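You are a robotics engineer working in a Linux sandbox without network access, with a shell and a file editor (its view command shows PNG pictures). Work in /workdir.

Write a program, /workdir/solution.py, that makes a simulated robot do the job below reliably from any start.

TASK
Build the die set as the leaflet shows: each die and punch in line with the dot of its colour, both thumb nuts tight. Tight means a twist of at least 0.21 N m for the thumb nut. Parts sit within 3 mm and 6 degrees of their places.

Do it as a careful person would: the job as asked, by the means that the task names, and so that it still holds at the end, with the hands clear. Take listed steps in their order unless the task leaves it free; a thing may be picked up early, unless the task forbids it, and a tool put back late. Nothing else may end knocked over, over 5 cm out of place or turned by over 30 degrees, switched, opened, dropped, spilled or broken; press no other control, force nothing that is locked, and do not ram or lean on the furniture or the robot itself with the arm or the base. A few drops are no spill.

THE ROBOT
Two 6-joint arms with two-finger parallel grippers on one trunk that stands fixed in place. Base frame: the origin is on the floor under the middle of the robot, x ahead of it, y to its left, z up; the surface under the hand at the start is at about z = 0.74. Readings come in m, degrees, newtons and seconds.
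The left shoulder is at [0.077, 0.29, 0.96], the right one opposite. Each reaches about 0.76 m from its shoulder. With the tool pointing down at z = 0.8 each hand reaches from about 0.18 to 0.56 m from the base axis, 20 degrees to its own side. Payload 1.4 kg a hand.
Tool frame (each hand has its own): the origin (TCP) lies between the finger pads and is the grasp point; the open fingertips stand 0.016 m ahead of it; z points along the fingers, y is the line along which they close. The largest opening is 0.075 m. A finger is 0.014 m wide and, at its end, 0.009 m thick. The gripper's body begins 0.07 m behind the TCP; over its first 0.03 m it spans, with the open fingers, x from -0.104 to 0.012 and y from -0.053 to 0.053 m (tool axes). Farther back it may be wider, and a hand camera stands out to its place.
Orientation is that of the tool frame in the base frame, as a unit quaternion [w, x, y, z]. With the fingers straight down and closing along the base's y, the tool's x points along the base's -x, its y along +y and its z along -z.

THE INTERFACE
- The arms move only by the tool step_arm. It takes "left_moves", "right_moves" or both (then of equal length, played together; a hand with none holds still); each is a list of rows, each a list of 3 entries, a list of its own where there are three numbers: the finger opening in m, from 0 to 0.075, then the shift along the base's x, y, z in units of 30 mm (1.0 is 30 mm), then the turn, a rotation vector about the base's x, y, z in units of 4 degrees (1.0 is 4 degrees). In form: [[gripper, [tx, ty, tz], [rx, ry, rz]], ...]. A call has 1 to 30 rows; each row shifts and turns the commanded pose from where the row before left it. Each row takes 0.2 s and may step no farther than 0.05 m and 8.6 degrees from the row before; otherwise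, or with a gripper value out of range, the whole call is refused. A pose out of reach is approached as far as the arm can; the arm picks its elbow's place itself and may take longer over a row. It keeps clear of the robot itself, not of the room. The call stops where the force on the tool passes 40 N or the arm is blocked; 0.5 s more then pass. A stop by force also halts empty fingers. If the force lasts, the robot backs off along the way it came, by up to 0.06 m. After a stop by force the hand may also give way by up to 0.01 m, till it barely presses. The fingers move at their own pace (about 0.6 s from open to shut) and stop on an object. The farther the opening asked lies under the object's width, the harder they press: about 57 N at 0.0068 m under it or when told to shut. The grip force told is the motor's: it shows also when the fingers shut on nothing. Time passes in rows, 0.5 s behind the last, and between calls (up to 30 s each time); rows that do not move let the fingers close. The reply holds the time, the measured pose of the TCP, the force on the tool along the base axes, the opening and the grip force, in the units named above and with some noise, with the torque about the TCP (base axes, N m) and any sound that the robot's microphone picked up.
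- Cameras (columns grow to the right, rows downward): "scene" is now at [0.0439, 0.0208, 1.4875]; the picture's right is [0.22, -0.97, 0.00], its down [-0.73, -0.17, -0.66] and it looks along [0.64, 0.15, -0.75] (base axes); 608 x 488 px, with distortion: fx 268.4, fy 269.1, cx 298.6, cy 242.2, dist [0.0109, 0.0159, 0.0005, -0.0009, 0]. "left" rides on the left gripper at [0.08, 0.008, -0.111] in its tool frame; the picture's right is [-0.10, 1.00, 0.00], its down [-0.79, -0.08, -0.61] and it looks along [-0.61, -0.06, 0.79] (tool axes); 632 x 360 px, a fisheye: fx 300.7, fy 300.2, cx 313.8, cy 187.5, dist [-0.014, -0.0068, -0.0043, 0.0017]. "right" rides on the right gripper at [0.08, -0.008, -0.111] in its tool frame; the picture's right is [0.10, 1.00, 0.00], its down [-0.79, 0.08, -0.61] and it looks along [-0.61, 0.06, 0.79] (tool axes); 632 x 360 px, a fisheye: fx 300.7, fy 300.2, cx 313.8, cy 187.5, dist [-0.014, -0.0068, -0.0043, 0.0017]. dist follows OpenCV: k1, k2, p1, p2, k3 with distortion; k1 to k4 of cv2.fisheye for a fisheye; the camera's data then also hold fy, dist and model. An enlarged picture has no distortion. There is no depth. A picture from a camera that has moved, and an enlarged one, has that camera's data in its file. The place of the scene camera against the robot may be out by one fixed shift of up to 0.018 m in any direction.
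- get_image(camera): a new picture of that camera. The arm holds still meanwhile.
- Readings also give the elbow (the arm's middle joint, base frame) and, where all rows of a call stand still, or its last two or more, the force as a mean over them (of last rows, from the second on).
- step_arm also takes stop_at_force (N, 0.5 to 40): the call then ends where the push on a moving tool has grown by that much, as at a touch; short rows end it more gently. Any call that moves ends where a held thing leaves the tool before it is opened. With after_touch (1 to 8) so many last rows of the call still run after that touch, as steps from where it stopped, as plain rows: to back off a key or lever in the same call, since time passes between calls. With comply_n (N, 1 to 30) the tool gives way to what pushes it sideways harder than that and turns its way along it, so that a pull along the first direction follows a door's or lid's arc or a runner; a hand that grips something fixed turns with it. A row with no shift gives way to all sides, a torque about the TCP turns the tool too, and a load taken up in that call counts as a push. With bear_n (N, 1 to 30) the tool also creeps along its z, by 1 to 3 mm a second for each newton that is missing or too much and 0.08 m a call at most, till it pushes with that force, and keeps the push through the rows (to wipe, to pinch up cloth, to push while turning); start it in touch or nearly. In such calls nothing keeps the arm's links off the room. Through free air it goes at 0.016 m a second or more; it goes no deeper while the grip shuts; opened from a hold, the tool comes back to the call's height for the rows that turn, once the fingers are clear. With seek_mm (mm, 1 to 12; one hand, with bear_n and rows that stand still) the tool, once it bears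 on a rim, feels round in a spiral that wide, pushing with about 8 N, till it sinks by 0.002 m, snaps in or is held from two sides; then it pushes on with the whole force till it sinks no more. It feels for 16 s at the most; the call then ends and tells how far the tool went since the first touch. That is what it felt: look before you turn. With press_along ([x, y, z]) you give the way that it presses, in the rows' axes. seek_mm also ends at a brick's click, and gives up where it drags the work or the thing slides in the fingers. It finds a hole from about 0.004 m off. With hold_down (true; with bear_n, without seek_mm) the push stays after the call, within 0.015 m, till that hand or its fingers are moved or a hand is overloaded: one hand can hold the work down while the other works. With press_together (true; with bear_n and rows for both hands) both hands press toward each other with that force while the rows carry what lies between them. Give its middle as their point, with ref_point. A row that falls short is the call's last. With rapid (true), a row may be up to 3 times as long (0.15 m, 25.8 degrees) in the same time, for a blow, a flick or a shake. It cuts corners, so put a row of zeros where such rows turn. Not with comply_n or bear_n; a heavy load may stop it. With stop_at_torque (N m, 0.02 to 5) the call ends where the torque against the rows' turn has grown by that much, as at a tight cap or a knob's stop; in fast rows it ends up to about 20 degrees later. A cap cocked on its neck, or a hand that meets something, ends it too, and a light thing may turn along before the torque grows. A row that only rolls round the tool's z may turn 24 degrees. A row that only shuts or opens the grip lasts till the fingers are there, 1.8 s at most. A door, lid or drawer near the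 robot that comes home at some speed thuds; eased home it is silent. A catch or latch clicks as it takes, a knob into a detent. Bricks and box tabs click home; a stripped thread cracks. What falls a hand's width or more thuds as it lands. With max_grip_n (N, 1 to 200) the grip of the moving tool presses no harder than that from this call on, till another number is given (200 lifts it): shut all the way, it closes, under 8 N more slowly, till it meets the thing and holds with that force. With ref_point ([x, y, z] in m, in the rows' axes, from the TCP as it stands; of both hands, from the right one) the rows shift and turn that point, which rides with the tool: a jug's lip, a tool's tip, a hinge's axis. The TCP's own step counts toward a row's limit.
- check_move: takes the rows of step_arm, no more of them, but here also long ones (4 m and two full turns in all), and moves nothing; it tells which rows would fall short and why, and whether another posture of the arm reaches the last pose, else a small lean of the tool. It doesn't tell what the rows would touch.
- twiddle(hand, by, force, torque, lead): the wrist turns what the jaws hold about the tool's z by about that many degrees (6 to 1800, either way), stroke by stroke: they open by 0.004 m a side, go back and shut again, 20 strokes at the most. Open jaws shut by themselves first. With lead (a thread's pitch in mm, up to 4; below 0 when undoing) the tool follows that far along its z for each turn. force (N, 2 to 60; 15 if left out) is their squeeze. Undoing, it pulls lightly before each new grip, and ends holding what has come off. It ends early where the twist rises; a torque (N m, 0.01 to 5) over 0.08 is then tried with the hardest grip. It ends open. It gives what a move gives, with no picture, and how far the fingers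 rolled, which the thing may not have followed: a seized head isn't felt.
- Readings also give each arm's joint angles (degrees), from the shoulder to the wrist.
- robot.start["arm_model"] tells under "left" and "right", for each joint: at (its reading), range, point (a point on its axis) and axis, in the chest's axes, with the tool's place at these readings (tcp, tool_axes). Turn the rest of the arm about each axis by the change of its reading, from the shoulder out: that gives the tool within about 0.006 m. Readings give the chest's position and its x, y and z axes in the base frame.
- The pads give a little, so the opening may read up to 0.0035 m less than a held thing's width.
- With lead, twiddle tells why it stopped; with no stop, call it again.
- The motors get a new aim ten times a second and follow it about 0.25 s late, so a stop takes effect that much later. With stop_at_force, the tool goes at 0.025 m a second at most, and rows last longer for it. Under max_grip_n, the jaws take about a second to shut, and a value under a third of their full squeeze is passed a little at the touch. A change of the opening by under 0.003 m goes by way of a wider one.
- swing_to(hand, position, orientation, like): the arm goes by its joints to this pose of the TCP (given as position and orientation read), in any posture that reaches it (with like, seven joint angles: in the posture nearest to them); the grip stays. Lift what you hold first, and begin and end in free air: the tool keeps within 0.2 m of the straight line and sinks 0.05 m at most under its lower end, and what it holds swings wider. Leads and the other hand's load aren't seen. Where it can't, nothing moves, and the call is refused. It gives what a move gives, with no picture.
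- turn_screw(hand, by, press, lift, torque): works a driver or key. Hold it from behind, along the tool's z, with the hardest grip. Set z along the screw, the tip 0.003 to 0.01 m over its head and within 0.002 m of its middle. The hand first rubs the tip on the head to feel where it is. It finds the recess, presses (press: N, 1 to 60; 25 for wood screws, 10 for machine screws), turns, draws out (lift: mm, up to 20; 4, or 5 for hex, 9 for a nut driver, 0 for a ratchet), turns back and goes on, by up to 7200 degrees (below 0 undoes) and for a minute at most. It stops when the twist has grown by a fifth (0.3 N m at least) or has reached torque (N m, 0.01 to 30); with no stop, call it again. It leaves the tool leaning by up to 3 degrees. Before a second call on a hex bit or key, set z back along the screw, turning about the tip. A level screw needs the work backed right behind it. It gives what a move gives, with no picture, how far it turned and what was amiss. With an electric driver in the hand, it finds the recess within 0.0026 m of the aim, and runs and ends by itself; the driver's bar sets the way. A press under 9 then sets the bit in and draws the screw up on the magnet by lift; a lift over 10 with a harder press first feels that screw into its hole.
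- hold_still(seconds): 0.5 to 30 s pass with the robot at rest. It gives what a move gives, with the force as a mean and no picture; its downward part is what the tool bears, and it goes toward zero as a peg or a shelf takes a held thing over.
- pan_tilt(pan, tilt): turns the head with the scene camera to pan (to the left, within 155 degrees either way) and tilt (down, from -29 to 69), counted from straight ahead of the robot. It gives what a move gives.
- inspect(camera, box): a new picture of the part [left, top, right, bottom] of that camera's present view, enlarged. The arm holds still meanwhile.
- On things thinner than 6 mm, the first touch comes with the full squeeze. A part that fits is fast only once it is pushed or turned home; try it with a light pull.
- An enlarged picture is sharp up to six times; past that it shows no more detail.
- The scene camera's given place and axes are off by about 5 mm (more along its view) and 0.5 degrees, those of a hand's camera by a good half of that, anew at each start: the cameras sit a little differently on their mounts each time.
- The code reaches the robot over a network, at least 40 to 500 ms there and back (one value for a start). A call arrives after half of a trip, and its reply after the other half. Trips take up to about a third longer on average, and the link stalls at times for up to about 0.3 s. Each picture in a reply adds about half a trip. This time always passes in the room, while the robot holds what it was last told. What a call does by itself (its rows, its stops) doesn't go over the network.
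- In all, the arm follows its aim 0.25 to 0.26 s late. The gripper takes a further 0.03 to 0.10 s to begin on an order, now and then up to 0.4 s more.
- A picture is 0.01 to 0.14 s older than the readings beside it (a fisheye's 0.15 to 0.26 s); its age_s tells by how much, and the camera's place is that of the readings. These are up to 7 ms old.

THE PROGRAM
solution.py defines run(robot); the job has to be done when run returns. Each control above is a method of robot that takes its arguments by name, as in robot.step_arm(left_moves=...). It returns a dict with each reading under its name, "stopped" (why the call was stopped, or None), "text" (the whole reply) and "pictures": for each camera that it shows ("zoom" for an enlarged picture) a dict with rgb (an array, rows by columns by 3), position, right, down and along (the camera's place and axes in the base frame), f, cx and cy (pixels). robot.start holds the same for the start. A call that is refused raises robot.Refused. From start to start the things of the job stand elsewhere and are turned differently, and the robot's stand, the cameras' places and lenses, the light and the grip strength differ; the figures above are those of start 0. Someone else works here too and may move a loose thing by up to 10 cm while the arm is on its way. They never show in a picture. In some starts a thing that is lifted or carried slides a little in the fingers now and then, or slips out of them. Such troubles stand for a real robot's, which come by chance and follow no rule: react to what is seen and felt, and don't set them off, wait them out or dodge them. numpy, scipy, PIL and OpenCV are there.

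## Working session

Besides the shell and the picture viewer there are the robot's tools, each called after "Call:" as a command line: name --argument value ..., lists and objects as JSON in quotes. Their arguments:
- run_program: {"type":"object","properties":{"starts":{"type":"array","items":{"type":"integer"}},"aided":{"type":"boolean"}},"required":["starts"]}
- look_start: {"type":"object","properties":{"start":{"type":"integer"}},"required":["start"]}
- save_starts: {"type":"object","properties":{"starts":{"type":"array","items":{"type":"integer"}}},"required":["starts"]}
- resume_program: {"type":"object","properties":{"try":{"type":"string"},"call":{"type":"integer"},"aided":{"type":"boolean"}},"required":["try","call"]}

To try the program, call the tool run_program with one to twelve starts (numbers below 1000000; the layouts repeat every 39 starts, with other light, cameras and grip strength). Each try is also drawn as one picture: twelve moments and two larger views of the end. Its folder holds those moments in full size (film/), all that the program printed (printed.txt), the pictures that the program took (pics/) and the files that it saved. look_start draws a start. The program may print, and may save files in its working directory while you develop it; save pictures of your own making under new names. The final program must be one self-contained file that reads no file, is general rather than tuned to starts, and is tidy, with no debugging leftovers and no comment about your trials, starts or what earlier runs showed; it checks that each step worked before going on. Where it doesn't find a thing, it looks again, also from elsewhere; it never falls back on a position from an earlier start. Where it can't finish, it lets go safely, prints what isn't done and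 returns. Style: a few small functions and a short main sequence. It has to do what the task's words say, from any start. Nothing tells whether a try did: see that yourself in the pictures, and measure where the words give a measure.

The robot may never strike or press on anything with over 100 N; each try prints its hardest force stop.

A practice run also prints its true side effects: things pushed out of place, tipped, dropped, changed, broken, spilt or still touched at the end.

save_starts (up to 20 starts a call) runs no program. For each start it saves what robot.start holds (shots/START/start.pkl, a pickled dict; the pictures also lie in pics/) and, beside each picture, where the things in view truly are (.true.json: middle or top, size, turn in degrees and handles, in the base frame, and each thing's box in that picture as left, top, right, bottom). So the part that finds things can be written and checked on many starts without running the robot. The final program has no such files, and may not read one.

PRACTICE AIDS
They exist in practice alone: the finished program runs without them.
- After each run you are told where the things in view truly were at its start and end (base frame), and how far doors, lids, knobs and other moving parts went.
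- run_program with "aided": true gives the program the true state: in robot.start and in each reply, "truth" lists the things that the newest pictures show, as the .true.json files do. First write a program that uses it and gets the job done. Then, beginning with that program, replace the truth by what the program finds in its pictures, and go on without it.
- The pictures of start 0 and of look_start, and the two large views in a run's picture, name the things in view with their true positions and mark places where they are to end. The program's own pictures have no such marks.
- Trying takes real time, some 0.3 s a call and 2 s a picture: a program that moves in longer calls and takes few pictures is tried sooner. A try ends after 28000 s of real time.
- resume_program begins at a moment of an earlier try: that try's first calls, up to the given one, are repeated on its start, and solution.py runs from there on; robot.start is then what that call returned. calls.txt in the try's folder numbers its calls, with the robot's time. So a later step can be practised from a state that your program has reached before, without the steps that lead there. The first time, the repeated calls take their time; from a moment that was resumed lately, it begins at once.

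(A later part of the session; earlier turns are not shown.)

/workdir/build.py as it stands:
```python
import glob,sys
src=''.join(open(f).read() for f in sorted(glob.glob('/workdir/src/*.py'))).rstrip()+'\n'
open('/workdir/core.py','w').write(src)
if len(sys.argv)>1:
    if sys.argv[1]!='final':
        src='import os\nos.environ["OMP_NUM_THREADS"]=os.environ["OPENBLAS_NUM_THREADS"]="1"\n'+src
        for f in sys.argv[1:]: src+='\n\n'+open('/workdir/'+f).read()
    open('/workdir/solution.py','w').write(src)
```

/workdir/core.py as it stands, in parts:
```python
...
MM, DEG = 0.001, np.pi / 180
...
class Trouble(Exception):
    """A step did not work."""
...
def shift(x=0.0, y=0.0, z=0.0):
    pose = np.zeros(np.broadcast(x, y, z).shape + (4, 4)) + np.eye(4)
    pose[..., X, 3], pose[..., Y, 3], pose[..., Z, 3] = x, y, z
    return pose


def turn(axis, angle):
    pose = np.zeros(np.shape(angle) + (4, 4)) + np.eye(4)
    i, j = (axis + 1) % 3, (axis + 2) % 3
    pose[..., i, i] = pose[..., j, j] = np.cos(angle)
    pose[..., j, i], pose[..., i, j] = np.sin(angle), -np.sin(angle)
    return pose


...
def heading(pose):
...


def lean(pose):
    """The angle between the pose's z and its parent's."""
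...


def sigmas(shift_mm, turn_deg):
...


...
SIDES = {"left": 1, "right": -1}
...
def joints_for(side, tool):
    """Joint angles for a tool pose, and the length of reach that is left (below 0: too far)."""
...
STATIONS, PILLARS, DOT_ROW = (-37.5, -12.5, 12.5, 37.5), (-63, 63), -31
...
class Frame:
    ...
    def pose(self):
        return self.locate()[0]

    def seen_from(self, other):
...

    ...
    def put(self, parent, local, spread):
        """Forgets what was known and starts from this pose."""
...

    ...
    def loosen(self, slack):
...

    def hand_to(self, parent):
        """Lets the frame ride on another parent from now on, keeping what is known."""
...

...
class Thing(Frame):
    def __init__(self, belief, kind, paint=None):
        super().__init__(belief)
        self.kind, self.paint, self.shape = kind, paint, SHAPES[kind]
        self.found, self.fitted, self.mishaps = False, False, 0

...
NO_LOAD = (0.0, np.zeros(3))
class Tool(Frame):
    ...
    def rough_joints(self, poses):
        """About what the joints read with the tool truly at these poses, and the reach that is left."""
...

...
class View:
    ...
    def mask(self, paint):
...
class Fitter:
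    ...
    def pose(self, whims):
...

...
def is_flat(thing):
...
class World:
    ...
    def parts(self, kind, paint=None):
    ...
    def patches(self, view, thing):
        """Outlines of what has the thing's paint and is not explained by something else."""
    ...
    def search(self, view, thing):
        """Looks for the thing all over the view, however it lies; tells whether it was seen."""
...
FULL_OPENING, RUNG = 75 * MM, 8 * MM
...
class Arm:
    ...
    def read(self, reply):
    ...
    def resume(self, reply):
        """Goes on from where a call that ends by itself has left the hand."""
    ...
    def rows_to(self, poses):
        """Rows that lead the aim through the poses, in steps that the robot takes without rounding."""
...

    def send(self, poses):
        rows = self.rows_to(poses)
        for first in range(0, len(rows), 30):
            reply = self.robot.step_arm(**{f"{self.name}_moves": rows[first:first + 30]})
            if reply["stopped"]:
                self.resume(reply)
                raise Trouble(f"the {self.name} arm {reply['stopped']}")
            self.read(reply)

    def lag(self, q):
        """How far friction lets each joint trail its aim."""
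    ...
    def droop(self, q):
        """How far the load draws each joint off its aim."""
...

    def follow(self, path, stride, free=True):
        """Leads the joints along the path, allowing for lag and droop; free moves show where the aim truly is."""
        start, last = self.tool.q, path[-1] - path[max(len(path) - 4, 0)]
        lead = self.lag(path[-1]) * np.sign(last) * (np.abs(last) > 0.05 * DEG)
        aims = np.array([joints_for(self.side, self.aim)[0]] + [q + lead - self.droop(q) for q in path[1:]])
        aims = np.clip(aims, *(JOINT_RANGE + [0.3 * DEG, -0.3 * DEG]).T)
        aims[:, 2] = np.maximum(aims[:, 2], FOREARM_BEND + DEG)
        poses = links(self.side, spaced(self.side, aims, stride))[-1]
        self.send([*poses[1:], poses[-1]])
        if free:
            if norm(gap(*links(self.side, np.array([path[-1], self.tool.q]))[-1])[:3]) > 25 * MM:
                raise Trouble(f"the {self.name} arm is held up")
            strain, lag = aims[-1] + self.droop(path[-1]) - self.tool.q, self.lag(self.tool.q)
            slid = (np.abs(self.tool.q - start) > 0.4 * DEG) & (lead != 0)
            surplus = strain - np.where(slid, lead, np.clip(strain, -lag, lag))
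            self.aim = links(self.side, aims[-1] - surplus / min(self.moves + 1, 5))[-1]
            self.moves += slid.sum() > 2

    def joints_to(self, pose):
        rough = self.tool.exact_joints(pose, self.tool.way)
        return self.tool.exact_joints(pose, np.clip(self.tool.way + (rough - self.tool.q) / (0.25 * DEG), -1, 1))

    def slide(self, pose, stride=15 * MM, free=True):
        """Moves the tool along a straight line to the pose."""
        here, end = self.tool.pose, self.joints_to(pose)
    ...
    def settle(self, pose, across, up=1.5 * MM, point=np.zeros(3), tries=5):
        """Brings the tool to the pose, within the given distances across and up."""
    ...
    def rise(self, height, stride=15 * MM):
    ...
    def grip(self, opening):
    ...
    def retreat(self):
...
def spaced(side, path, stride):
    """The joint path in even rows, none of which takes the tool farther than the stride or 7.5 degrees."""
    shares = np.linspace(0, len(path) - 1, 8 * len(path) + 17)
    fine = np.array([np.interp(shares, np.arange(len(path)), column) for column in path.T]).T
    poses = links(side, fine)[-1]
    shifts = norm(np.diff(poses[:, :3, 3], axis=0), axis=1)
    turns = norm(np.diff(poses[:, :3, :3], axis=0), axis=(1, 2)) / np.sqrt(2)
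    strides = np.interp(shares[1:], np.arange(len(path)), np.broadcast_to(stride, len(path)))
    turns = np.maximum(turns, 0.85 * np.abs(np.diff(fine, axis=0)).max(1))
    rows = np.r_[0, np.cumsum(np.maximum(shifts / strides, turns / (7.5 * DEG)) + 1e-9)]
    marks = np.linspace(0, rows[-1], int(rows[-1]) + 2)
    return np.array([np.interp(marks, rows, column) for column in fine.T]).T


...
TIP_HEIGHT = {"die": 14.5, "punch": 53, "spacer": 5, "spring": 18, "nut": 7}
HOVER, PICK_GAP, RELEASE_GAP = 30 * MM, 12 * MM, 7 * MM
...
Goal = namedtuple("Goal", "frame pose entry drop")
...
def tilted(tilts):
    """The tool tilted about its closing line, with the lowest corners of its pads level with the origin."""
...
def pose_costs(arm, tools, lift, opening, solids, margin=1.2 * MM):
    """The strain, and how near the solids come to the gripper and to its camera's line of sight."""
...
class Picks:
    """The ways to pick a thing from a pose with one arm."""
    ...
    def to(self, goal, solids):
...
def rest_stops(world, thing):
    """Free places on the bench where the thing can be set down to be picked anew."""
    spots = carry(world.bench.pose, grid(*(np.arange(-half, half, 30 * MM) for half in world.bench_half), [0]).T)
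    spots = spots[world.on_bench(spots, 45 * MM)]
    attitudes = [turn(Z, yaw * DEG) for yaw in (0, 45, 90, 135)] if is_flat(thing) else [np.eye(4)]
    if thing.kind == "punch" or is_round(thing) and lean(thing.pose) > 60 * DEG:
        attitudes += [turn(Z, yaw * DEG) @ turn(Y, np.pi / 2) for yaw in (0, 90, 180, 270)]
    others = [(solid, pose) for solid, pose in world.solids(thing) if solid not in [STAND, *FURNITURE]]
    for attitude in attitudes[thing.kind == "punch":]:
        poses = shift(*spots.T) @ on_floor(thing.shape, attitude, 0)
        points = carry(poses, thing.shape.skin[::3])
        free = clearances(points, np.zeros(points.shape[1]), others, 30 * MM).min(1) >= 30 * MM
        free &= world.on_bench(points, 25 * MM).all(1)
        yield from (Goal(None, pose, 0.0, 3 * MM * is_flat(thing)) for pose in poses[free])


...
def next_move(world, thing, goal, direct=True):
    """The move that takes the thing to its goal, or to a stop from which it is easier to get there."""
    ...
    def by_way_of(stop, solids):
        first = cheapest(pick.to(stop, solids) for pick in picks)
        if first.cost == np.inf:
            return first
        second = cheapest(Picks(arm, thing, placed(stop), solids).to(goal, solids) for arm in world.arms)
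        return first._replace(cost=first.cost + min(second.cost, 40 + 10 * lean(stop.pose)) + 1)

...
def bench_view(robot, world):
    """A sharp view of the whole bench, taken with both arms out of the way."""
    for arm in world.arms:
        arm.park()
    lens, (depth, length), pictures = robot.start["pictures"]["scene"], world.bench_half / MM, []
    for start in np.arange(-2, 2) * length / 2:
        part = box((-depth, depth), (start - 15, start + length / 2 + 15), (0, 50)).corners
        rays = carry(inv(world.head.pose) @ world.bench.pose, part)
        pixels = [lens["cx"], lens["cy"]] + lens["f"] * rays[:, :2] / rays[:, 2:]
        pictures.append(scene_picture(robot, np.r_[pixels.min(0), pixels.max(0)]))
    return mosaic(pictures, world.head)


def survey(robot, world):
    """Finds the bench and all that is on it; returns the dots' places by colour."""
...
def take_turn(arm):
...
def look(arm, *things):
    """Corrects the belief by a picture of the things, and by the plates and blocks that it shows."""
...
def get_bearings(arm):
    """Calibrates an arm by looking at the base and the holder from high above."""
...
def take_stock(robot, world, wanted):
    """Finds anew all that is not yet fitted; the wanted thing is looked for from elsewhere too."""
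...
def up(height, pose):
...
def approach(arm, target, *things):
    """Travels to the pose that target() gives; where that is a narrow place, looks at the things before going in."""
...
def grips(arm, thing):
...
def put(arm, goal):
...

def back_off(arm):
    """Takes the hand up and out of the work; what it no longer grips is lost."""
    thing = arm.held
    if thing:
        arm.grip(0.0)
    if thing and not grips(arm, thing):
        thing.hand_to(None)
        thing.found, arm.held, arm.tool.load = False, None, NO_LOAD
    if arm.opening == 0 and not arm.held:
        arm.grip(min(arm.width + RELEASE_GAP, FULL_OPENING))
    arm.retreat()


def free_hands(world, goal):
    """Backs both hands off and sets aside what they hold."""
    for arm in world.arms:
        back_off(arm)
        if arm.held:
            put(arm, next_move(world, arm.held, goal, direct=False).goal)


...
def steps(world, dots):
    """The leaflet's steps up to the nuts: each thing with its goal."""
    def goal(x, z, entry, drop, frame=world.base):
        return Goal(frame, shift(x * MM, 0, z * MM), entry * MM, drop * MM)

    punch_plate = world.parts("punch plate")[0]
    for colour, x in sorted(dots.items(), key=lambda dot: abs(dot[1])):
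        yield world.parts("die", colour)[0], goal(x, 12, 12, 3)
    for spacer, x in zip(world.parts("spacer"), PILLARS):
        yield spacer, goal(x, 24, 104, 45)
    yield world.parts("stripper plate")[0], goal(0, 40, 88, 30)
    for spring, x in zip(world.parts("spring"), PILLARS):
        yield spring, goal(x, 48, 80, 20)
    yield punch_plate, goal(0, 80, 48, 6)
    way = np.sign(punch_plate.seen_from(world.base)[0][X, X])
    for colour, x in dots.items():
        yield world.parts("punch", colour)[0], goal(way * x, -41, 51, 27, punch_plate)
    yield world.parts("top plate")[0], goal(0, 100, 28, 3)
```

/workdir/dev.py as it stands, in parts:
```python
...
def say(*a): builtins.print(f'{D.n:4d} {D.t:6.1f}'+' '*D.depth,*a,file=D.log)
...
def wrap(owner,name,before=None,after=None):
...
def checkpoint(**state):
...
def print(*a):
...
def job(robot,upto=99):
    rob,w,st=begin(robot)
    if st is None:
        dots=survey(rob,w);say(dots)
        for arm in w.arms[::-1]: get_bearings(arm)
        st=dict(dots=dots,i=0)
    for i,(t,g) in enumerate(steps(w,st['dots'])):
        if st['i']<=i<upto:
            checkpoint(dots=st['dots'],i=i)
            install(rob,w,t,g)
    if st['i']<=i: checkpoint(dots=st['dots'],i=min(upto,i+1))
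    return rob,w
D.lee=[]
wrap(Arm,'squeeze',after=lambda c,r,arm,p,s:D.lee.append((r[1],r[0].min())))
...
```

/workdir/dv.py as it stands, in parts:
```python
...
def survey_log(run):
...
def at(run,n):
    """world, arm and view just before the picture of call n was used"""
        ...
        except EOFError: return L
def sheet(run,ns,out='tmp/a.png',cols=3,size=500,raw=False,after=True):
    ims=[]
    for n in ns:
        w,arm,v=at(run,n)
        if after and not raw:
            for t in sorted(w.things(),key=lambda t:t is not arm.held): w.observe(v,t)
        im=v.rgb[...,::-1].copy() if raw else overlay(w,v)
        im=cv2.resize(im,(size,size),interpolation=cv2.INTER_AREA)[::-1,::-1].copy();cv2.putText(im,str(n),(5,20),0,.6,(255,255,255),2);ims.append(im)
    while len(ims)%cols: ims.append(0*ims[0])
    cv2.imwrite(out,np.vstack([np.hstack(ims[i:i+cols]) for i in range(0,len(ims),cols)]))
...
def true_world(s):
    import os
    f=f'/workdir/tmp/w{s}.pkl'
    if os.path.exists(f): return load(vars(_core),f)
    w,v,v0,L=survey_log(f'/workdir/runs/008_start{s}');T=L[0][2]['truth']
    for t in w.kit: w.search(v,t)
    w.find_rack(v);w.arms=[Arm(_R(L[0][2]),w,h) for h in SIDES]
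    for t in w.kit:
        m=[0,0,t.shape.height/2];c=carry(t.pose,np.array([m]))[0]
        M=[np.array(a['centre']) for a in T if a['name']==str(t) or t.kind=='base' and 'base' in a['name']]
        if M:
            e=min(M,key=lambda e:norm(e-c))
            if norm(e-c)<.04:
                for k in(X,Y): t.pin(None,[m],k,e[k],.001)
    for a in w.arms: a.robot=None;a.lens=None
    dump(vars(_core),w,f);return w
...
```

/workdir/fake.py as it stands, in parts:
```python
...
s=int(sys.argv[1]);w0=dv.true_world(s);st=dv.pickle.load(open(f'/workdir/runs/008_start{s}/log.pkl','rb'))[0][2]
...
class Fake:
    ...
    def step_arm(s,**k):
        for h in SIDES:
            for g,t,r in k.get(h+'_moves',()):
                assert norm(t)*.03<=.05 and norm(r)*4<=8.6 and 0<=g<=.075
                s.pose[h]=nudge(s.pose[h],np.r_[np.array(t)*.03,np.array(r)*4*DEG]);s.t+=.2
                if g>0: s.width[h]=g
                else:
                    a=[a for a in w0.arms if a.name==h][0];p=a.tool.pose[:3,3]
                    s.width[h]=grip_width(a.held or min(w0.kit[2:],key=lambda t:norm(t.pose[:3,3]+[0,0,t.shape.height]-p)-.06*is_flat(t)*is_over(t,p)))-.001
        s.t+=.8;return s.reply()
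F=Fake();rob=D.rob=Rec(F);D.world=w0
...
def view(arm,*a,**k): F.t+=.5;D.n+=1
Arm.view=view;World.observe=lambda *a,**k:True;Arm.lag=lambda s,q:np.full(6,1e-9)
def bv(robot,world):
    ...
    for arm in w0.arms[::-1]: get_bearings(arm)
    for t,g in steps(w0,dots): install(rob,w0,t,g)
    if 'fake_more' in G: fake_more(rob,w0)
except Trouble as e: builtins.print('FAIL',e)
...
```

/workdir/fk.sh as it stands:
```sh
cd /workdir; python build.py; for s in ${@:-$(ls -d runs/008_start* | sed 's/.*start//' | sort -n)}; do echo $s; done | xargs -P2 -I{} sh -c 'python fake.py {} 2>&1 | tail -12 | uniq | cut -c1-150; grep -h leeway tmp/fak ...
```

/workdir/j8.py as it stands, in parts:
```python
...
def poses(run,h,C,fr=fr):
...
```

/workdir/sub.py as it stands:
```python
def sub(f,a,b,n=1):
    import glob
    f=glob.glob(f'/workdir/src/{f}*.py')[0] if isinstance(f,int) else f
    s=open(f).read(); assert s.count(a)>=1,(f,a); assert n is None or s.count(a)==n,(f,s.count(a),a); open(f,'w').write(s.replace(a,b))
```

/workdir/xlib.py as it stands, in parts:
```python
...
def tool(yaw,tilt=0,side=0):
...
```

```bash
cd /workdir && cp -r src tmp/src_before_nuts && cat > src/85_nuts.py <<'E'


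# ---------------------------------------------------------------- tightening the nuts

NUT_SEAT, NUT_OPEN, NUT_PINCH = 112 * MM, 40 * MM, 26 * MM
SNUG, TIGHT = 0.15, 0.3  # N m
CLOCKWISE = turn(Z, np.arange(360, -361, -5) * DEG)


def on_stud(nut):
    """The stud's frame at the height of the nut's foot."""
    x, _, z = nut.seen_from(nut.parent)[0][:3, 3]
    return nut.parent.pose @ shift(np.sign(x) * PILLARS[1] * MM, 0, z)


def strokes(arm, nut):
    """For each tilt of the hand, the longest stroke round the nut: its worth, the arm and the tool poses."""
    solids, seat = arm.world.solids(nut), up(NUT_SEAT - nut.seen_from(nut.parent)[0][Z, 3], on_stud(nut))
    for tilt in np.array([0, -10, 10, 20, 30]) * DEG:
        holds = CLOCKWISE @ up(TIP_HEIGHT["nut"] * MM, tilted(tilt))
        clear = pose_costs(arm, seat @ holds, HOVER, NUT_OPEN, solids, 4 * MM) < 9
        stretches = np.split(np.arange(len(holds)), np.flatnonzero(np.diff(clear)) + 1)
        stroke = max(stretches, key=lambda stretch: clear[stretch].sum())[2:-2]
        if len(stroke) > 9 and clear[stroke].all():
            yield len(stroke) - abs(tilt) / DEG / 2, arm, holds[stroke]


def turn_nut(arm, nut, holds, pinch, stride, twist):
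    """One stroke there and back; tells whether it ended because the twist grew by that much."""
    nut.loosen(np.diag(sigmas([0.1, 0.1, 1], 0.2)))
    if not look(arm, nut):
        raise Trouble(f"the {nut} is not seen on its stud")
    tools = on_stud(nut) @ holds
    arm.settle(tools[0], 1 * MM, 1 * MM, tries=3)
    arm.grip(pinch)
    if not grips(arm, nut):
        raise Trouble(f"the grip on the {nut} failed")
    stopped = arm.sweep(up(-1.5 * MM, tools), stride, free=False, stop_at_torque=twist)
    reached = norm(arm.tool.rough_joints(tools)[0] - arm.tool.q, axis=1).argmin()
    arm.grip(NUT_OPEN)
    arm.sweep(tools[max(reached, 1)::-1], 15 * MM)
    return stopped


def screw_down(world, nut):
    """Runs the nut down with a light pinch; once it resists, turns it slowly with the hardest grip till it is tight."""
    options = [stroke for arm in world.arms for stroke in strokes(arm, nut)]
    if not options:
        raise Trouble(f"there is no room to turn the {nut}")
    _, arm, holds = max(options, key=lambda stroke: stroke[0])
    take_turn(arm)
    arm.opening = NUT_OPEN
    approach(arm, lambda: up(HOVER, on_stud(nut) @ holds[0]), nut)
    look(arm, nut)
    for height in (HOVER, 12 * MM):
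        arm.settle(up(height, on_stud(nut) @ holds[0]), 2 * MM, 3 * MM)
    arm.slide(on_stud(nut) @ holds[0])
    for _ in range(1000 // len(holds)):
        if turn_nut(arm, nut, holds, NUT_PINCH, 15 * MM, SNUG) and turn_nut(arm, nut, holds[:10], 0.0, 3 * MM, TIGHT):
            break
    else:
        raise Trouble(f"the {nut} does not get tight")
    arm.rise(HOVER)
    if not look(arm, nut) or abs(nut.seen_from(nut.parent)[0][Z, 3] - NUT_SEAT) > 3 * MM:
        raise Trouble(f"the {nut} is not seen on its seat")
    nut.tight = True


def tighten(robot, world, nut):
    for _ in range(4):
        try:
            return screw_down(world, nut)
        except Trouble as trouble:
            print(trouble)
            for arm in world.arms:
                let_go(arm)
            take_stock(robot, world, world.base)
    raise Trouble(f"the {nut} is not tight")
E
cat > src/90_main.py <<'E'


# ---------------------------------------------------------------- the job

def assemble(robot, world, dots):
    for thing, goal in steps(world, dots):
        install(robot, world, thing, goal)
    for nut in world.parts("nut"):
        tighten(robot, world, nut)


def stand_clear(world):
    """Sets down what a hand still holds, and takes both hands away from the work."""
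    for arm in world.arms:
        for action in (set_aside, let_go, Arm.park):
            try:
                action(arm)
            except (Trouble, arm.robot.Refused) as trouble:
                print(trouble)


def run(robot):
    world = World()
    world.arms = [Arm(robot, world, name) for name in SIDES]
    try:
        dots = survey(robot, world)
        for arm in world.arms[::-1]:
            get_bearings(arm)
        assemble(robot, world, dots)
    except (Trouble, robot.Refused) as trouble:
        print(f"Stopped: {trouble}.")
    stand_clear(world)
    undone = ([f"fitting the {thing}" for thing in world.kit[2:] if not thing.fitted]
              + [f"tightening the {nut}" for nut in world.parts("nut") if not nut.tight])
    print("Not done: " + ", ".join(undone) + "." if undone else "The die set is built, and both nuts are tight.")
E
cat > p1.py <<'E'
from sub import sub
sub(30,"self.found, self.fitted, self.mishaps = False, False, 0","self.found, self.fitted, self.tight, self.mishaps = False, False, False, 0")
sub(60,'''    def send(self, poses):
        rows = self.rows_to(poses)
        for first in range(0, len(rows), 30):
            reply = self.robot.step_arm(**{f"{self.name}_moves": rows[first:first + 30]})
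            if reply["stopped"]:
                self.resume(reply)
                raise Trouble(f"the {self.name} arm {reply['stopped']}")
            self.read(reply)
''','''    def send(self, poses, **stops):
        """Leads the aim through the poses; tells whether it stopped at a twist that it was told to stop at."""
        rows = self.rows_to(poses)
        for first in range(0, len(rows), 30):
            reply = self.robot.step_arm(**{f"{self.name}_moves": rows[first:first + 30]}, **stops)
            if reply["stopped"]:
                self.resume(reply)
                if stops and ("torque" in reply["stopped"] or "twist" in reply["stopped"]):
                    return True
                raise Trouble(f"the {self.name} arm {reply['stopped']}")
            self.read(reply)
        return False
''')
sub(60,'''    def follow(self, path, stride, free=True):''','''    def follow(self, path, stride, free=True, **stops):''')
sub(60,'''        start, last = self.tool.q, path[-1] - path[max(len(path) - 4, 0)]
        lead = self.lag(path[-1]) * np.sign(last) * (np.abs(last) > 0.05 * DEG)
        aims = np.array([joints_for(self.side, self.aim)[0]] + [q + lead - self.droop(q) for q in path[1:]])
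''','''        start, runs = self.tool.q, path - path[np.maximum(np.arange(len(path)) - 3, 0)]
        leads = self.lag(path[-1]) * np.sign(runs) * (np.abs(runs) > 0.05 * DEG)
        aims = path + leads - [self.droop(q) for q in path]
        aims[0], lead = joints_for(self.side, self.aim)[0], leads[-1]
''')
sub(60,'''        self.send([*poses[1:], poses[-1]])
        if free:''','''        stopped = self.send([*poses[1:], poses[-1]], **stops)
        if free:''')
sub(60,'''            self.moves += slid.sum() > 2
''','''            self.moves += slid.sum() > 2
        return stopped

    def sweep(self, poses, stride, free=True, **stops):
        """Moves the tool along a curve, given by poses that lie close together."""
        ways = np.sign(np.gradient(self.tool.rough_joints(poses)[0], axis=0))
        return self.follow(np.array(list(map(self.tool.exact_joints, poses, ways))), stride, free, **stops)
''')
sub(60,'''    """The joint path in even rows, none of which takes the tool farther than the stride or 7.5 degrees."""''','''    """The joint path in even rows, none of which takes the tool farther than the stride or turns it much."""''')
sub(60,"np.maximum(shifts / strides, turns / (7.5 * DEG))","np.maximum(shifts / strides, turns / np.minimum(7.5 * DEG, strides / 0.11))")
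sub(80,'''    """The leaflet's steps up to the nuts: each thing with its goal."""''','''    """The leaflet's steps: each thing with its goal."""''')
sub(80,'''    yield world.parts("top plate")[0], goal(0, 100, 28, 3)
''','''    yield world.parts("top plate")[0], goal(0, 100, 28, 3)
    for nut, x in zip(world.parts("nut"), PILLARS):
        yield nut, goal(x, 119.5, 8.5, 3)
''')
sub(80,'''def back_off(arm):
    """Takes the hand up and out of the work; what it no longer grips is lost."""
    thing = arm.held
    if thing:
        arm.grip(0.0)
    if thing and not grips(arm, thing):
        thing.hand_to(None)
        thing.found, arm.held, arm.tool.load = False, None, NO_LOAD
    if arm.opening == 0 and not arm.held:
        arm.grip(min(arm.width + RELEASE_GAP, FULL_OPENING))
    arm.retreat()


def free_hands(world, goal):
    """Backs both hands off and sets aside what they hold."""
    for arm in world.arms:
        back_off(arm)
        if arm.held:
            put(arm, next_move(world, arm.held, goal, direct=False).goal)
''','''def let_go(arm):
    """Opens the hand and takes it up and out of the work."""
    if arm.held:
        arm.held.hand_to(None)
        arm.held.found, arm.held, arm.tool.load = False, None, NO_LOAD
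    if arm.opening < arm.width + 1 * MM:
        arm.grip(min(arm.width + RELEASE_GAP, FULL_OPENING))
    arm.retreat()


def set_aside(arm, goal=None):
    """Puts down what the hand still grips, where it is easy to get from there to the goal."""
    if arm.held:
        arm.grip(0.0)
        if grips(arm, arm.held):
            arm.retreat()
            put(arm, next_move(arm.world, arm.held, goal, direct=False).goal)
''')
sub(80,'''                free_hands(world, goal)
''','''                for arm in world.arms:
                    set_aside(arm, goal)
                    let_go(arm)
''')
sub(70,'''        if first.cost == np.inf:
            return first
''','''        if first.cost == np.inf or not goal:
            return first
''')
sub('dev.py','''        st=dict(dots=dots,i=0)
    for i,(t,g) in enumerate(steps(w,st['dots'])):
        if st['i']<=i<upto:
            checkpoint(dots=st['dots'],i=i)
            install(rob,w,t,g)
    if st['i']<=i: checkpoint(dots=st['dots'],i=min(upto,i+1))
    return rob,w
''','''        st=dict(dots=dots)
    D.dots=st['dots']
    for t in w.kit: vars(t).setdefault('tight',False)
    try: assemble(rob,w,D.dots)
    except Trouble as e: print('STOP',e)
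    checkpoint(dots=D.dots);stand_clear(w)
    builtins.print('undone',[str(t) for t in w.kit[2:] if not t.fitted],[t.tight for t in w.parts('nut')])
    return rob,w
_install,_tighten=install,tighten
def install(robot,w,t,g):
    if not t.fitted:
        if hasattr(D,'dots'): checkpoint(dots=D.dots)
        _install(robot,w,t,g)
def tighten(robot,w,t):
    if not t.tight:
        if hasattr(D,'dots'): checkpoint(dots=D.dots)
        _tighten(robot,w,t)
def _sw(c,r,arm,poses,stride,free=True,**k):
    if k: say('sweep',len(poses),k,r,'J6',D.last[arm.name+'_joint angles'][-1],'F',D.last[arm.name+'_force'],'T',D.last[arm.name+'_wrist_torque'],D.last[arm.name+'_gripper_force'])
wrap(Arm,'sweep',after=_sw)
wrap(None,'turn_nut',after=lambda c,r,arm,nut,h,p,*a:say('NUT',arm.name,len(h)*5,f'z {nut.seen_from(nut.parent)[0][Z,3]/MM:.1f}',r))
''')
E
python p1.py && python build.py && grep -n "def job" -A12 dev.py | head -30; python - <<'E'
from dv import *
w,arm,v=at('028',632);t=arm.held
print(tw if 0 else '',arm.tool.seen_from(t)[0]*[1,1,1,1000])
S=w.solids(t);sp=list(rest_stops(w,t));print(len(sp))
P=Picks(arm,t,None,S)
print(sum(P.to(s,None).cost<np.inf for s in sp),sum(P.to(s,S).cost<np.inf for s in sp))
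E
```

```text
77:def job(robot,upto=99):
78-    rob,w,st=begin(robot)
79-    if st is None:
80-        dots=survey(rob,w);say(dots)
81-        for arm in w.arms[::-1]: get_bearings(arm)
82-        st=dict(dots=dots)
83-    D.dots=st['dots']
84-    for t in w.kit: vars(t).setdefault('tight',False)
85-    try: assemble(rob,w,D.dots)
86-    except Trouble as e: print('STOP',e)
87-    checkpoint(dots=D.dots);stand_clear(w)
88-    builtins.print('undone',[str(t) for t in w.kit[2:] if not t.fitted],[t.tight for t in w.parts('nut')])
89-    return rob,wTraceback (most recent call last):
  File "<stdin>", line 2, in <module>
  File "/workdir/dv.py", line 39, in at
    d=rundir(run);w,name,f,c=load(vars(_core),f'{d}/snap/{n:04d}.pkl');arm=[a for a in w.arms if a.name==name][0]
                             ~~~~^^^^^^^^^^^^^^^^^^^^^^^^^^^^^^^^^^^^^
  File "<string>", line 16, in load
FileNotFoundError: [Errno 2] No such file or directory: '/workdir/runs/028_start3/snap/0632.pkl'
```

```bash
cd /workdir && ls runs/028_start3/snap | tail -12 | tr '\n' ' '; python - <<'E'
from dv import *
import os
n=max(int(f[:4]) for f in os.listdir('runs/028_start3/snap') if f[0]=='0')
w,arm,v=at('028',n);t=arm.held
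print(arm.tool.seen_from(t)[0]*[1,1,1,1000])
S=w.solids(t);sp=list(rest_stops(w,t));print(len(sp))
P=Picks(arm,t,None,S)
print(sum(P.to(s,None).cost<np.inf for s in sp),sum(P.to(s,S).cost<np.inf for s in sp))
E
```

```text
0617.pkl 0620.pkl 0622.pkl 0627.pkl 0630.pkl 0633.pkl cp0378.pkl cp0418.pkl cp0450.pkl cp0488.pkl cp0513.pkl cp0542.pkl [[  -1.      -0.002    0.002   -0.21 ]
 [  -0.002    0.993    0.119   -1.42 ]
 [  -0.002    0.119   -0.993   17.696]
 [   0.       0.       0.    1000.   ]]
75
20 0
```

```bash
cd /workdir && python - <<'E'
from sub import sub
sub(70,"Goal(None, pose, 0.0, 3 * MM * is_flat(thing))","Goal(None, pose, 0.0, 7.5 * MM * is_flat(thing))")
sub('fake.py',"        s.t+=.8;return s.reply()","""        s.t+=.8;r=s.reply()
        if 'stop_at_torque' in k:
            r['stopped']='twist'
            for t in w0.parts('nut'):
                if not t.tight: t.put(w0.base,shift(np.sign(t.local[0,3])*.063,0,.112),sigmas(.3,.3));break
        return r""")
sub('fake.py',"""    for t,g in steps(w0,dots): install(rob,w0,t,g)
""","""    for t in w0.kit: t.tight=False
    assemble(rob,w0,dots);stand_clear(w0)
""")
E
ls -d runs/008_start* | tr '\n' ' '; bash fk.sh 3 13 2>&1 | tail -20; grep -h NUT tmp/fake3/dev.log tmp/fake13/dev.log
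```

```text
runs/008_start0 runs/008_start10 runs/008_start11 runs/008_start12 runs/008_start13 runs/008_start16 runs/008_start18 runs/008_start2 runs/008_start3 runs/008_start5 runs/008_start7 runs/008_start9 584 the grip on the black nut failed
601 the grip on the black nut failed
618 the grip on the black nut failed
635 the grip on the black nut failed
FAIL the black nut is not tight
3 calls 639 sim 856s cpu 55s picks 18

691 the grip on the black nut failed
708 the grip on the black nut failed
725 the grip on the black nut failed
742 the grip on the black nut failed
FAIL the black nut is not tight
13 calls 746 sim 1059s cpu 92s picks 22

 581  744.9 NUT left 230 z 112.0 True
 598  778.6 NUT left 230 z 112.0 True
 615  812.3 NUT left 230 z 112.0 True
 632  846.0 NUT left 230 z 112.0 True
 670  906.7 NUT left 215 z 112.0 True
 676  919.6 NUT left 50 z 112.0 True
 688  944.1 NUT left 225 z 112.0 True
 705  979.0 NUT left 225 z 112.0 True
 722 1013.7 NUT left 225 z 112.0 True
 739 1048.4 NUT left 225 z 112.0 True
```

```bash
cd /workdir && python - <<'E'
from sub import sub
sub('fake.py',"                if g>0: s.width[h]=g","                if g<.03 and all(t.fitted for t in w0.kit[2:]): s.width[h]=.0285\n                elif g>0: s.width[h]=g")
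E
bash fk.sh 2>&1 | grep -v '^$'; for s in 0 2 3 5 7 9 10 11 12 13 18; do echo -n "$s: "; grep -h NUT tmp/fake$s/dev.log | awk '$5>50{printf "%s %s; ",$4,$5}'; done
```

```text
405 the left arm is held up
427 the silver punch plate cannot be reached
429 the silver punch plate cannot be reached
431 the silver punch plate cannot be reached
433 the silver punch plate cannot be reached
435 the silver punch plate cannot be reached
437 the silver punch plate cannot be reached
439 the silver punch plate cannot be reached
441 the silver punch plate cannot be reached
FAIL the silver punch plate is not in its place
0 calls 441 sim 618s cpu 80s picks 14
188:1.7/6.1 197:1.3/6.6 
607 the black nut cannot be reached
610 the black nut cannot be reached
612 the black nut cannot be reached
614 the black nut cannot be reached
616 the black nut cannot be reached
618 the black nut cannot be reached
620 the black nut cannot be reached
622 the black nut cannot be reached
624 the black nut cannot be reached
FAIL the black nut is not in its place
2 calls 624 sim 803s cpu 89s picks 20
3 calls 610 sim 803s cpu 44s picks 18
390 the left arm is held up
413 the silver punch plate cannot be reached
415 the silver punch plate cannot be reached
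417 the silver punch plate cannot be reached
419 the silver punch plate cannot be reached
421 the silver punch plate cannot be reached
423 the silver punch plate cannot be reached
425 the silver punch plate cannot be reached
427 the silver punch plate cannot be reached
FAIL the silver punch plate is not in its place
5 calls 427 sim 592s cpu 49s picks 13
96:0.4/6.8 
7 calls 644 sim 853s cpu 58s picks 20
212:0.3/9.4 
9 calls 614 sim 833s cpu 38s picks 17
245:0.5/13.5 256:0.7/4.3 
10 calls 600 sim 833s cpu 43s picks 17
11 calls 688 sim 955s cpu 89s picks 22
300:14.5/-2.5 309:9.8/-2.1 
12 calls 704 sim 986s cpu 85s picks 22
140:0.4/14.1 150:0.4/13.9 
13 calls 699 sim 965s cpu 79s picks 22
353 the silver punch plate cannot be reached
357 the silver punch plate cannot be reached
359 the silver punch plate cannot be reached
361 the silver punch plate cannot be reached
363 the silver punch plate cannot be reached
365 the silver punch plate cannot be reached
367 the silver punch plate cannot be reached
369 the silver punch plate cannot be reached
371 the silver punch plate cannot be reached
FAIL the silver punch plate is not in its place
16 calls 371 sim 501s cpu 38s picks 11
378 the left arm is held up
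401 the silver punch plate cannot be reached
403 the silver punch plate cannot be reached
405 the silver punch plate cannot be reached
407 the silver punch plate cannot be reached
409 the silver punch plate cannot be reached
411 the silver punch plate cannot be reached
413 the silver punch plate cannot be reached
415 the silver punch plate cannot be reached
FAIL the silver punch plate is not in its place
18 calls 415 sim 550s cpu 50s picks 13
0: 2: 3: left 230; left 225; 5: 7: left 225; left 225; 9: left 225; left 220; 10: left 220; left 230; 11: left 225; left 225; 12: left 220; left 225; 13: left 215; left 225; 18: 
```

```bash
cd /workdir && for s in 0 5; do grep -B12 -A22 'held up' tmp/fake$s/dev.log | grep -v 'over\|slide' | sed 's/  */ /g' | cut -c1-120 | head -24; echo; done; grep 'PICK\|PUT\|TROUB' tmp/fake2/dev.log | tail -14 | head -7 | cut -c1-100
```

```text
 394 550.5 grip 28.4 -> 28.4 0
 396 552.7 result purple spring [ 0. -0. 0.] L0.0
 396 552.7 plan cost 5.4 0.1s
 396 552.7 PICK silver punch plate left tilt -10 roll 7 [-1. 1.7 18.9]
 397 559.2 travel right [-85. -10. 110. 80. 90. 0.] miss [ 0. 0. -0. 0. -0. 0.]
 398 565.2 travel left [ -20. 67.6 43.5 58.5 97.3 -108.8] miss [-0. -0.1 0. 0. -0.1 -0. ]
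 404 570.3 grip 0.0 -> 41.0 0
 405 572.3 TROUBLE the left arm is held up
 406 573.3 grip 0.0 -> 41.0 0
 406 573.3 plan cost 8.0 0.8s
 406 573.3 PUT silver punch plate None [399.6 372.8 740. ]
 406 573.3 release 2.5
 407 580.1 travel left [-23.5 38.1 105.3 41.1 80.8 67. ] miss [ 0. 1.1 0.5 -0.2 1.9 0. ]
 421 594.8 grip 49.0 -> 49.0 0
 423 596.2 result silver punch plate [ 2.1 5.9 -5.8] L1.7
 424 597.7 grip 56.0 -> 56.0 0

 378 519.0 grip 28.4 -> 28.4 0
 380 521.2 result purple spring [ 0. -0. 0.] L0.0
 380 521.2 plan cost 6.1 0.1s
 380 521.2 PICK silver punch plate left tilt -10 roll 7 [-1. 1.7 18.9]
 382 529.9 travel right [-85. -10. 110. 80. 90. 0.] miss [-0. 0. 0. -0. 0. -0.]
 383 535.7 travel left [ -22.6 72.2 35.2 64.2 99.1 -100. ] miss [-0. 0.1 -0.4 0.3 -0. 0. ]
 389 540.8 grip 0.0 -> 41.0 0
 390 542.8 TROUBLE the left arm is held up
 391 543.8 grip 0.0 -> 41.0 0
 391 543.8 plan cost 7.8 0.4s
 391 543.8 PUT silver punch plate None [441.6 135.8 740. ]
 391 543.8 release 2.5
 393 551.6 travel left [ 32.4 52.2 78.7 53.7 98.6 -56.9] miss [-0. 1.4 0.6 -0.2 -1.8 0. ]
 407 566.5 grip 49.0 -> 49.0 0
 409 568.1 result silver punch plate [-0.5 6.7 -8.3] L1.7
 410 569.6 grip 56.0 -> 56.0 0

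 515  671.4 PUT blue punch silver punch plate [ 37.5   0.  -41. ]
 533  691.5 PICK orange top plate left tilt 0 roll 0 [-0.5  0.  18.5]
 549  716.1 PUT orange top plate silver base [  0.   0. 100.]
 575  743.6 PICK black nut left tilt 0 roll 0 [ 0.2  0.5 23.5]
 592  766.6 PUT black nut silver base [-63.    0.  119.5]
 607  781.9 TROUBLE the black nut cannot be reached
 610  788.8 TROUBLE the black nut cannot be reached
```

```bash
cd /workdir && python - <<'E'
from sub import sub
sub('fake.py',"Arm.lag=lambda s,q:np.full(6,1e-9)","Arm.lag=lambda s,q:np.full(6,1e-9);Arm.droop=lambda s,q:np.zeros(6)")
from dv import *
ims=[]
for s in (2,16):
    w,v,v0,L=survey_log(f'/workdir/runs/008_start{s}');w=true_world(s)
    print(s,'bench',w.bench.pose[:3,3],w.bench_half,'leaflet',w.leaflet.pose[:3,3],heading(w.leaflet.pose)/DEG)
    for t in w.kit:
        if t.kind in('nut','holder') or is_flat(t): print(t,t.found,t.pose[:3,3],round(heading(t.pose)/DEG),round(lean(t.pose)/DEG),'r',[round(norm(t.pose[:2,3]-[.06,.3*k]),2) for k in (1,-1)])
    ims.append(cv2.resize(v.rgb[...,::-1],(1200,int(1200*v.rgb.shape[0]/v.rgb.shape[1]))))
cv2.imwrite('tmp/a.png',np.vstack(ims))
E
```

```text
2 bench [0.513 0.099 0.74 ] [0.22  0.568] leaflet [0.513 0.11  0.74 ] 0.05831975609063446
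silver base True [0.396 0.217 0.74 ] 40 0 r [np.float64(0.35), np.float64(0.62)]
silver holder True [ 0.468 -0.265  0.74 ] 110 0 r [np.float64(0.7), np.float64(0.41)]
silver punch plate True [0.518 0.451 0.75 ] 84 0 r [np.float64(0.48), np.float64(0.88)]
black stripper plate True [0.443 0.459 0.75 ] 84 0 r [np.float64(0.41), np.float64(0.85)]
orange top plate True [0.367 0.467 0.75 ] 84 0 r [np.float64(0.35), np.float64(0.83)]
black nut True [0.449 0.081 0.74 ] 0 0 r [np.float64(0.45), np.float64(0.54)]
black nut True [0.451 0.25  0.779] -66 91 r [np.float64(0.39), np.float64(0.67)]
16 bench [0.564 0.251 0.74 ] [0.223 0.572] leaflet [0.567 0.258 0.74 ] -1.555853938504394
silver base True [0.461 0.288 0.74 ] -91 0 r [np.float64(0.4), np.float64(0.71)]
silver holder True [0.48 0.   0.74] 98 0 r [np.float64(0.52), np.float64(0.52)]
silver punch plate True [0.638 0.577 0.751] 91 0 r [np.float64(0.64), np.float64(1.05)]
black stripper plate True [0.562 0.575 0.75 ] 91 0 r [np.float64(0.57), np.float64(1.01)]
orange top plate True [0.481 0.62  0.75 ] 81 0 r [np.float64(0.53), np.float64(1.01)]
black nut True [0.382 0.021 0.74 ] 0 0 r [np.float64(0.43), np.float64(0.46)]
black nut True [ 0.421 -0.141  0.74 ] 0 0 r [np.float64(0.57), np.float64(0.39)]
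```

View /workdir/tmp/a.png

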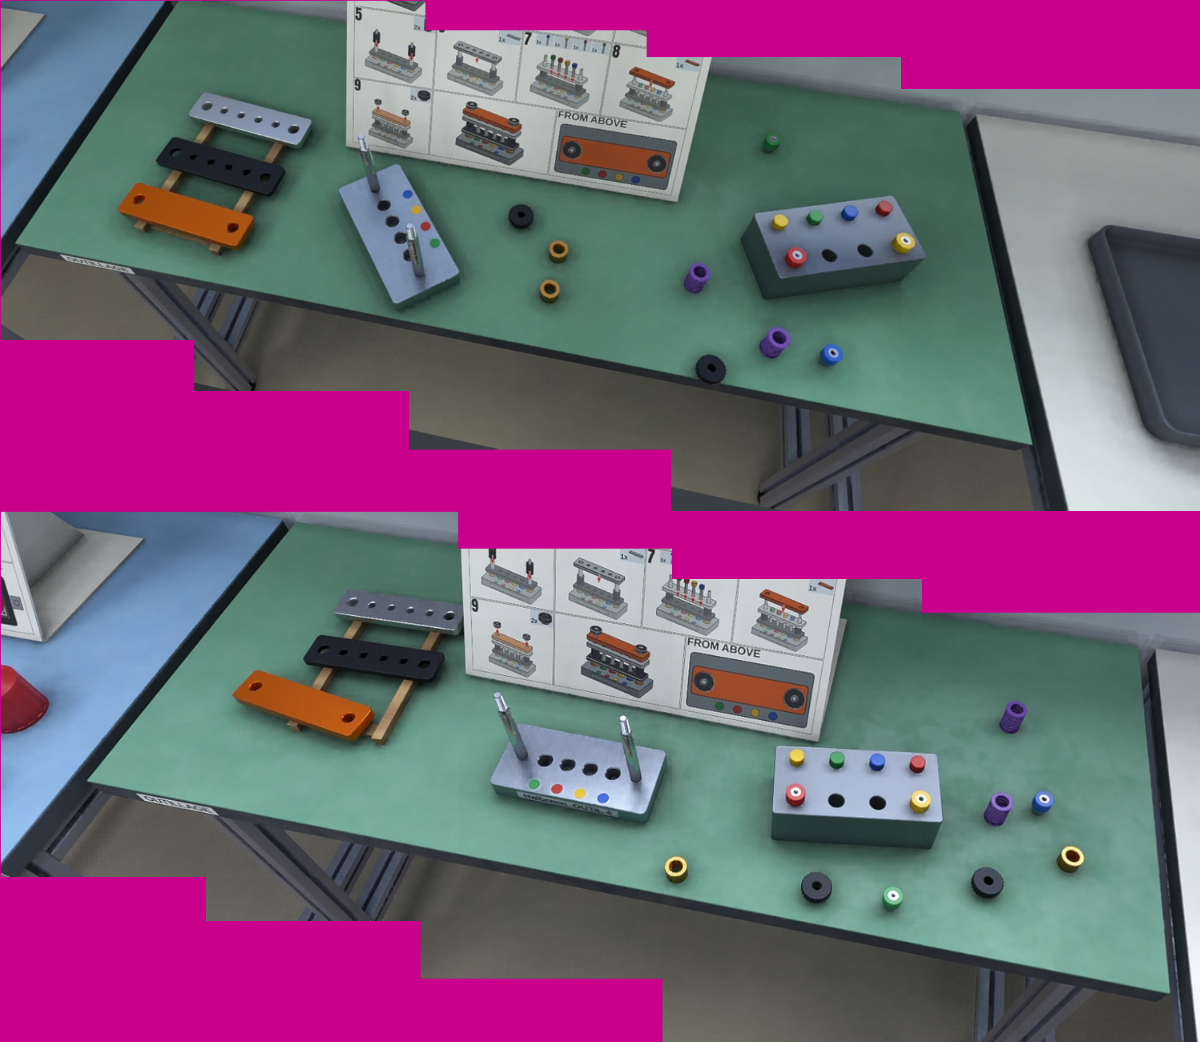

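```bash
cd /workdir && cat > t_nut.py <<'E'
from dv import *
import core
for s in map(int,sys.argv[1:]):
    w,v,v0,L=survey_log(f'/workdir/runs/008_start{s}')
    br=World.best_rest;sc=[]
    def b2(*a):
        r=br(*a);sc.append(round(float(r[0].score),2));return r
    World.best_rest=b2;out=[]
    for t in w.kit:
        sc.clear()
        if t.kind=='nut' and len(sys.argv)==2:
            P=w.patches(v,t);print([(p.mean(0).round(),cv2.contourArea(p)) for p in P])
            cv2.imwrite('tmp/a.png',np.vstack([v.rgb[...,::-1],np.repeat(v.mask('black')[...,None]*255,3,2)])[::1,300:1400])
        ok=w.search(v,t)
        if t.kind=='nut' or max(sc)<.62 or lean(t.pose)>.3: out.append(f'{t} {sc} {t.pose[:2,3].round(2)} L{lean(t.pose)/DEG:.0f}')
    World.best_rest=br;print(s,'; '.join(out))
E
python t_nut.py 2
```

```text
[(array([980., 405.]), 467.0), (array([1123.,  387.]), 303.0), (array([593., 387.]), 178.5), (array([1275.,  365.]), 276.0), (array([1173.,  362.]), 302.5), (array([581., 360.]), 301.5), (array([1224.,  355.]), 292.5), (array([567., 337.]), 210.5), (array([554., 313.]), 208.5), (array([737., 305.]), 816.0), (array([542., 291.]), 200.0), (array([529., 263.]), 226.5), (array([968., 484.]), 44027.0), (array([1032.,  103.]), 619.0), (array([111., 199.]), 7162.0)]
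[(array([1123.,  387.]), 303.0), (array([593., 387.]), 178.5), (array([1275.,  365.]), 276.0), (array([1173.,  362.]), 302.5), (array([581., 360.]), 301.5), (array([1224.,  355.]), 292.5), (array([567., 337.]), 210.5), (array([554., 313.]), 208.5), (array([542., 291.]), 200.0), (array([529., 263.]), 226.5), (array([968., 484.]), 43963.0), (array([1032.,  103.]), 619.0), (array([111., 199.]), 7142.0)]
2 green punch [0.58, 0.43] [ 0.49 -0.24] L0; black nut [0.75] [0.46 0.08] L0; black nut [0.16, 0.54] [0.46 0.25] L91
```

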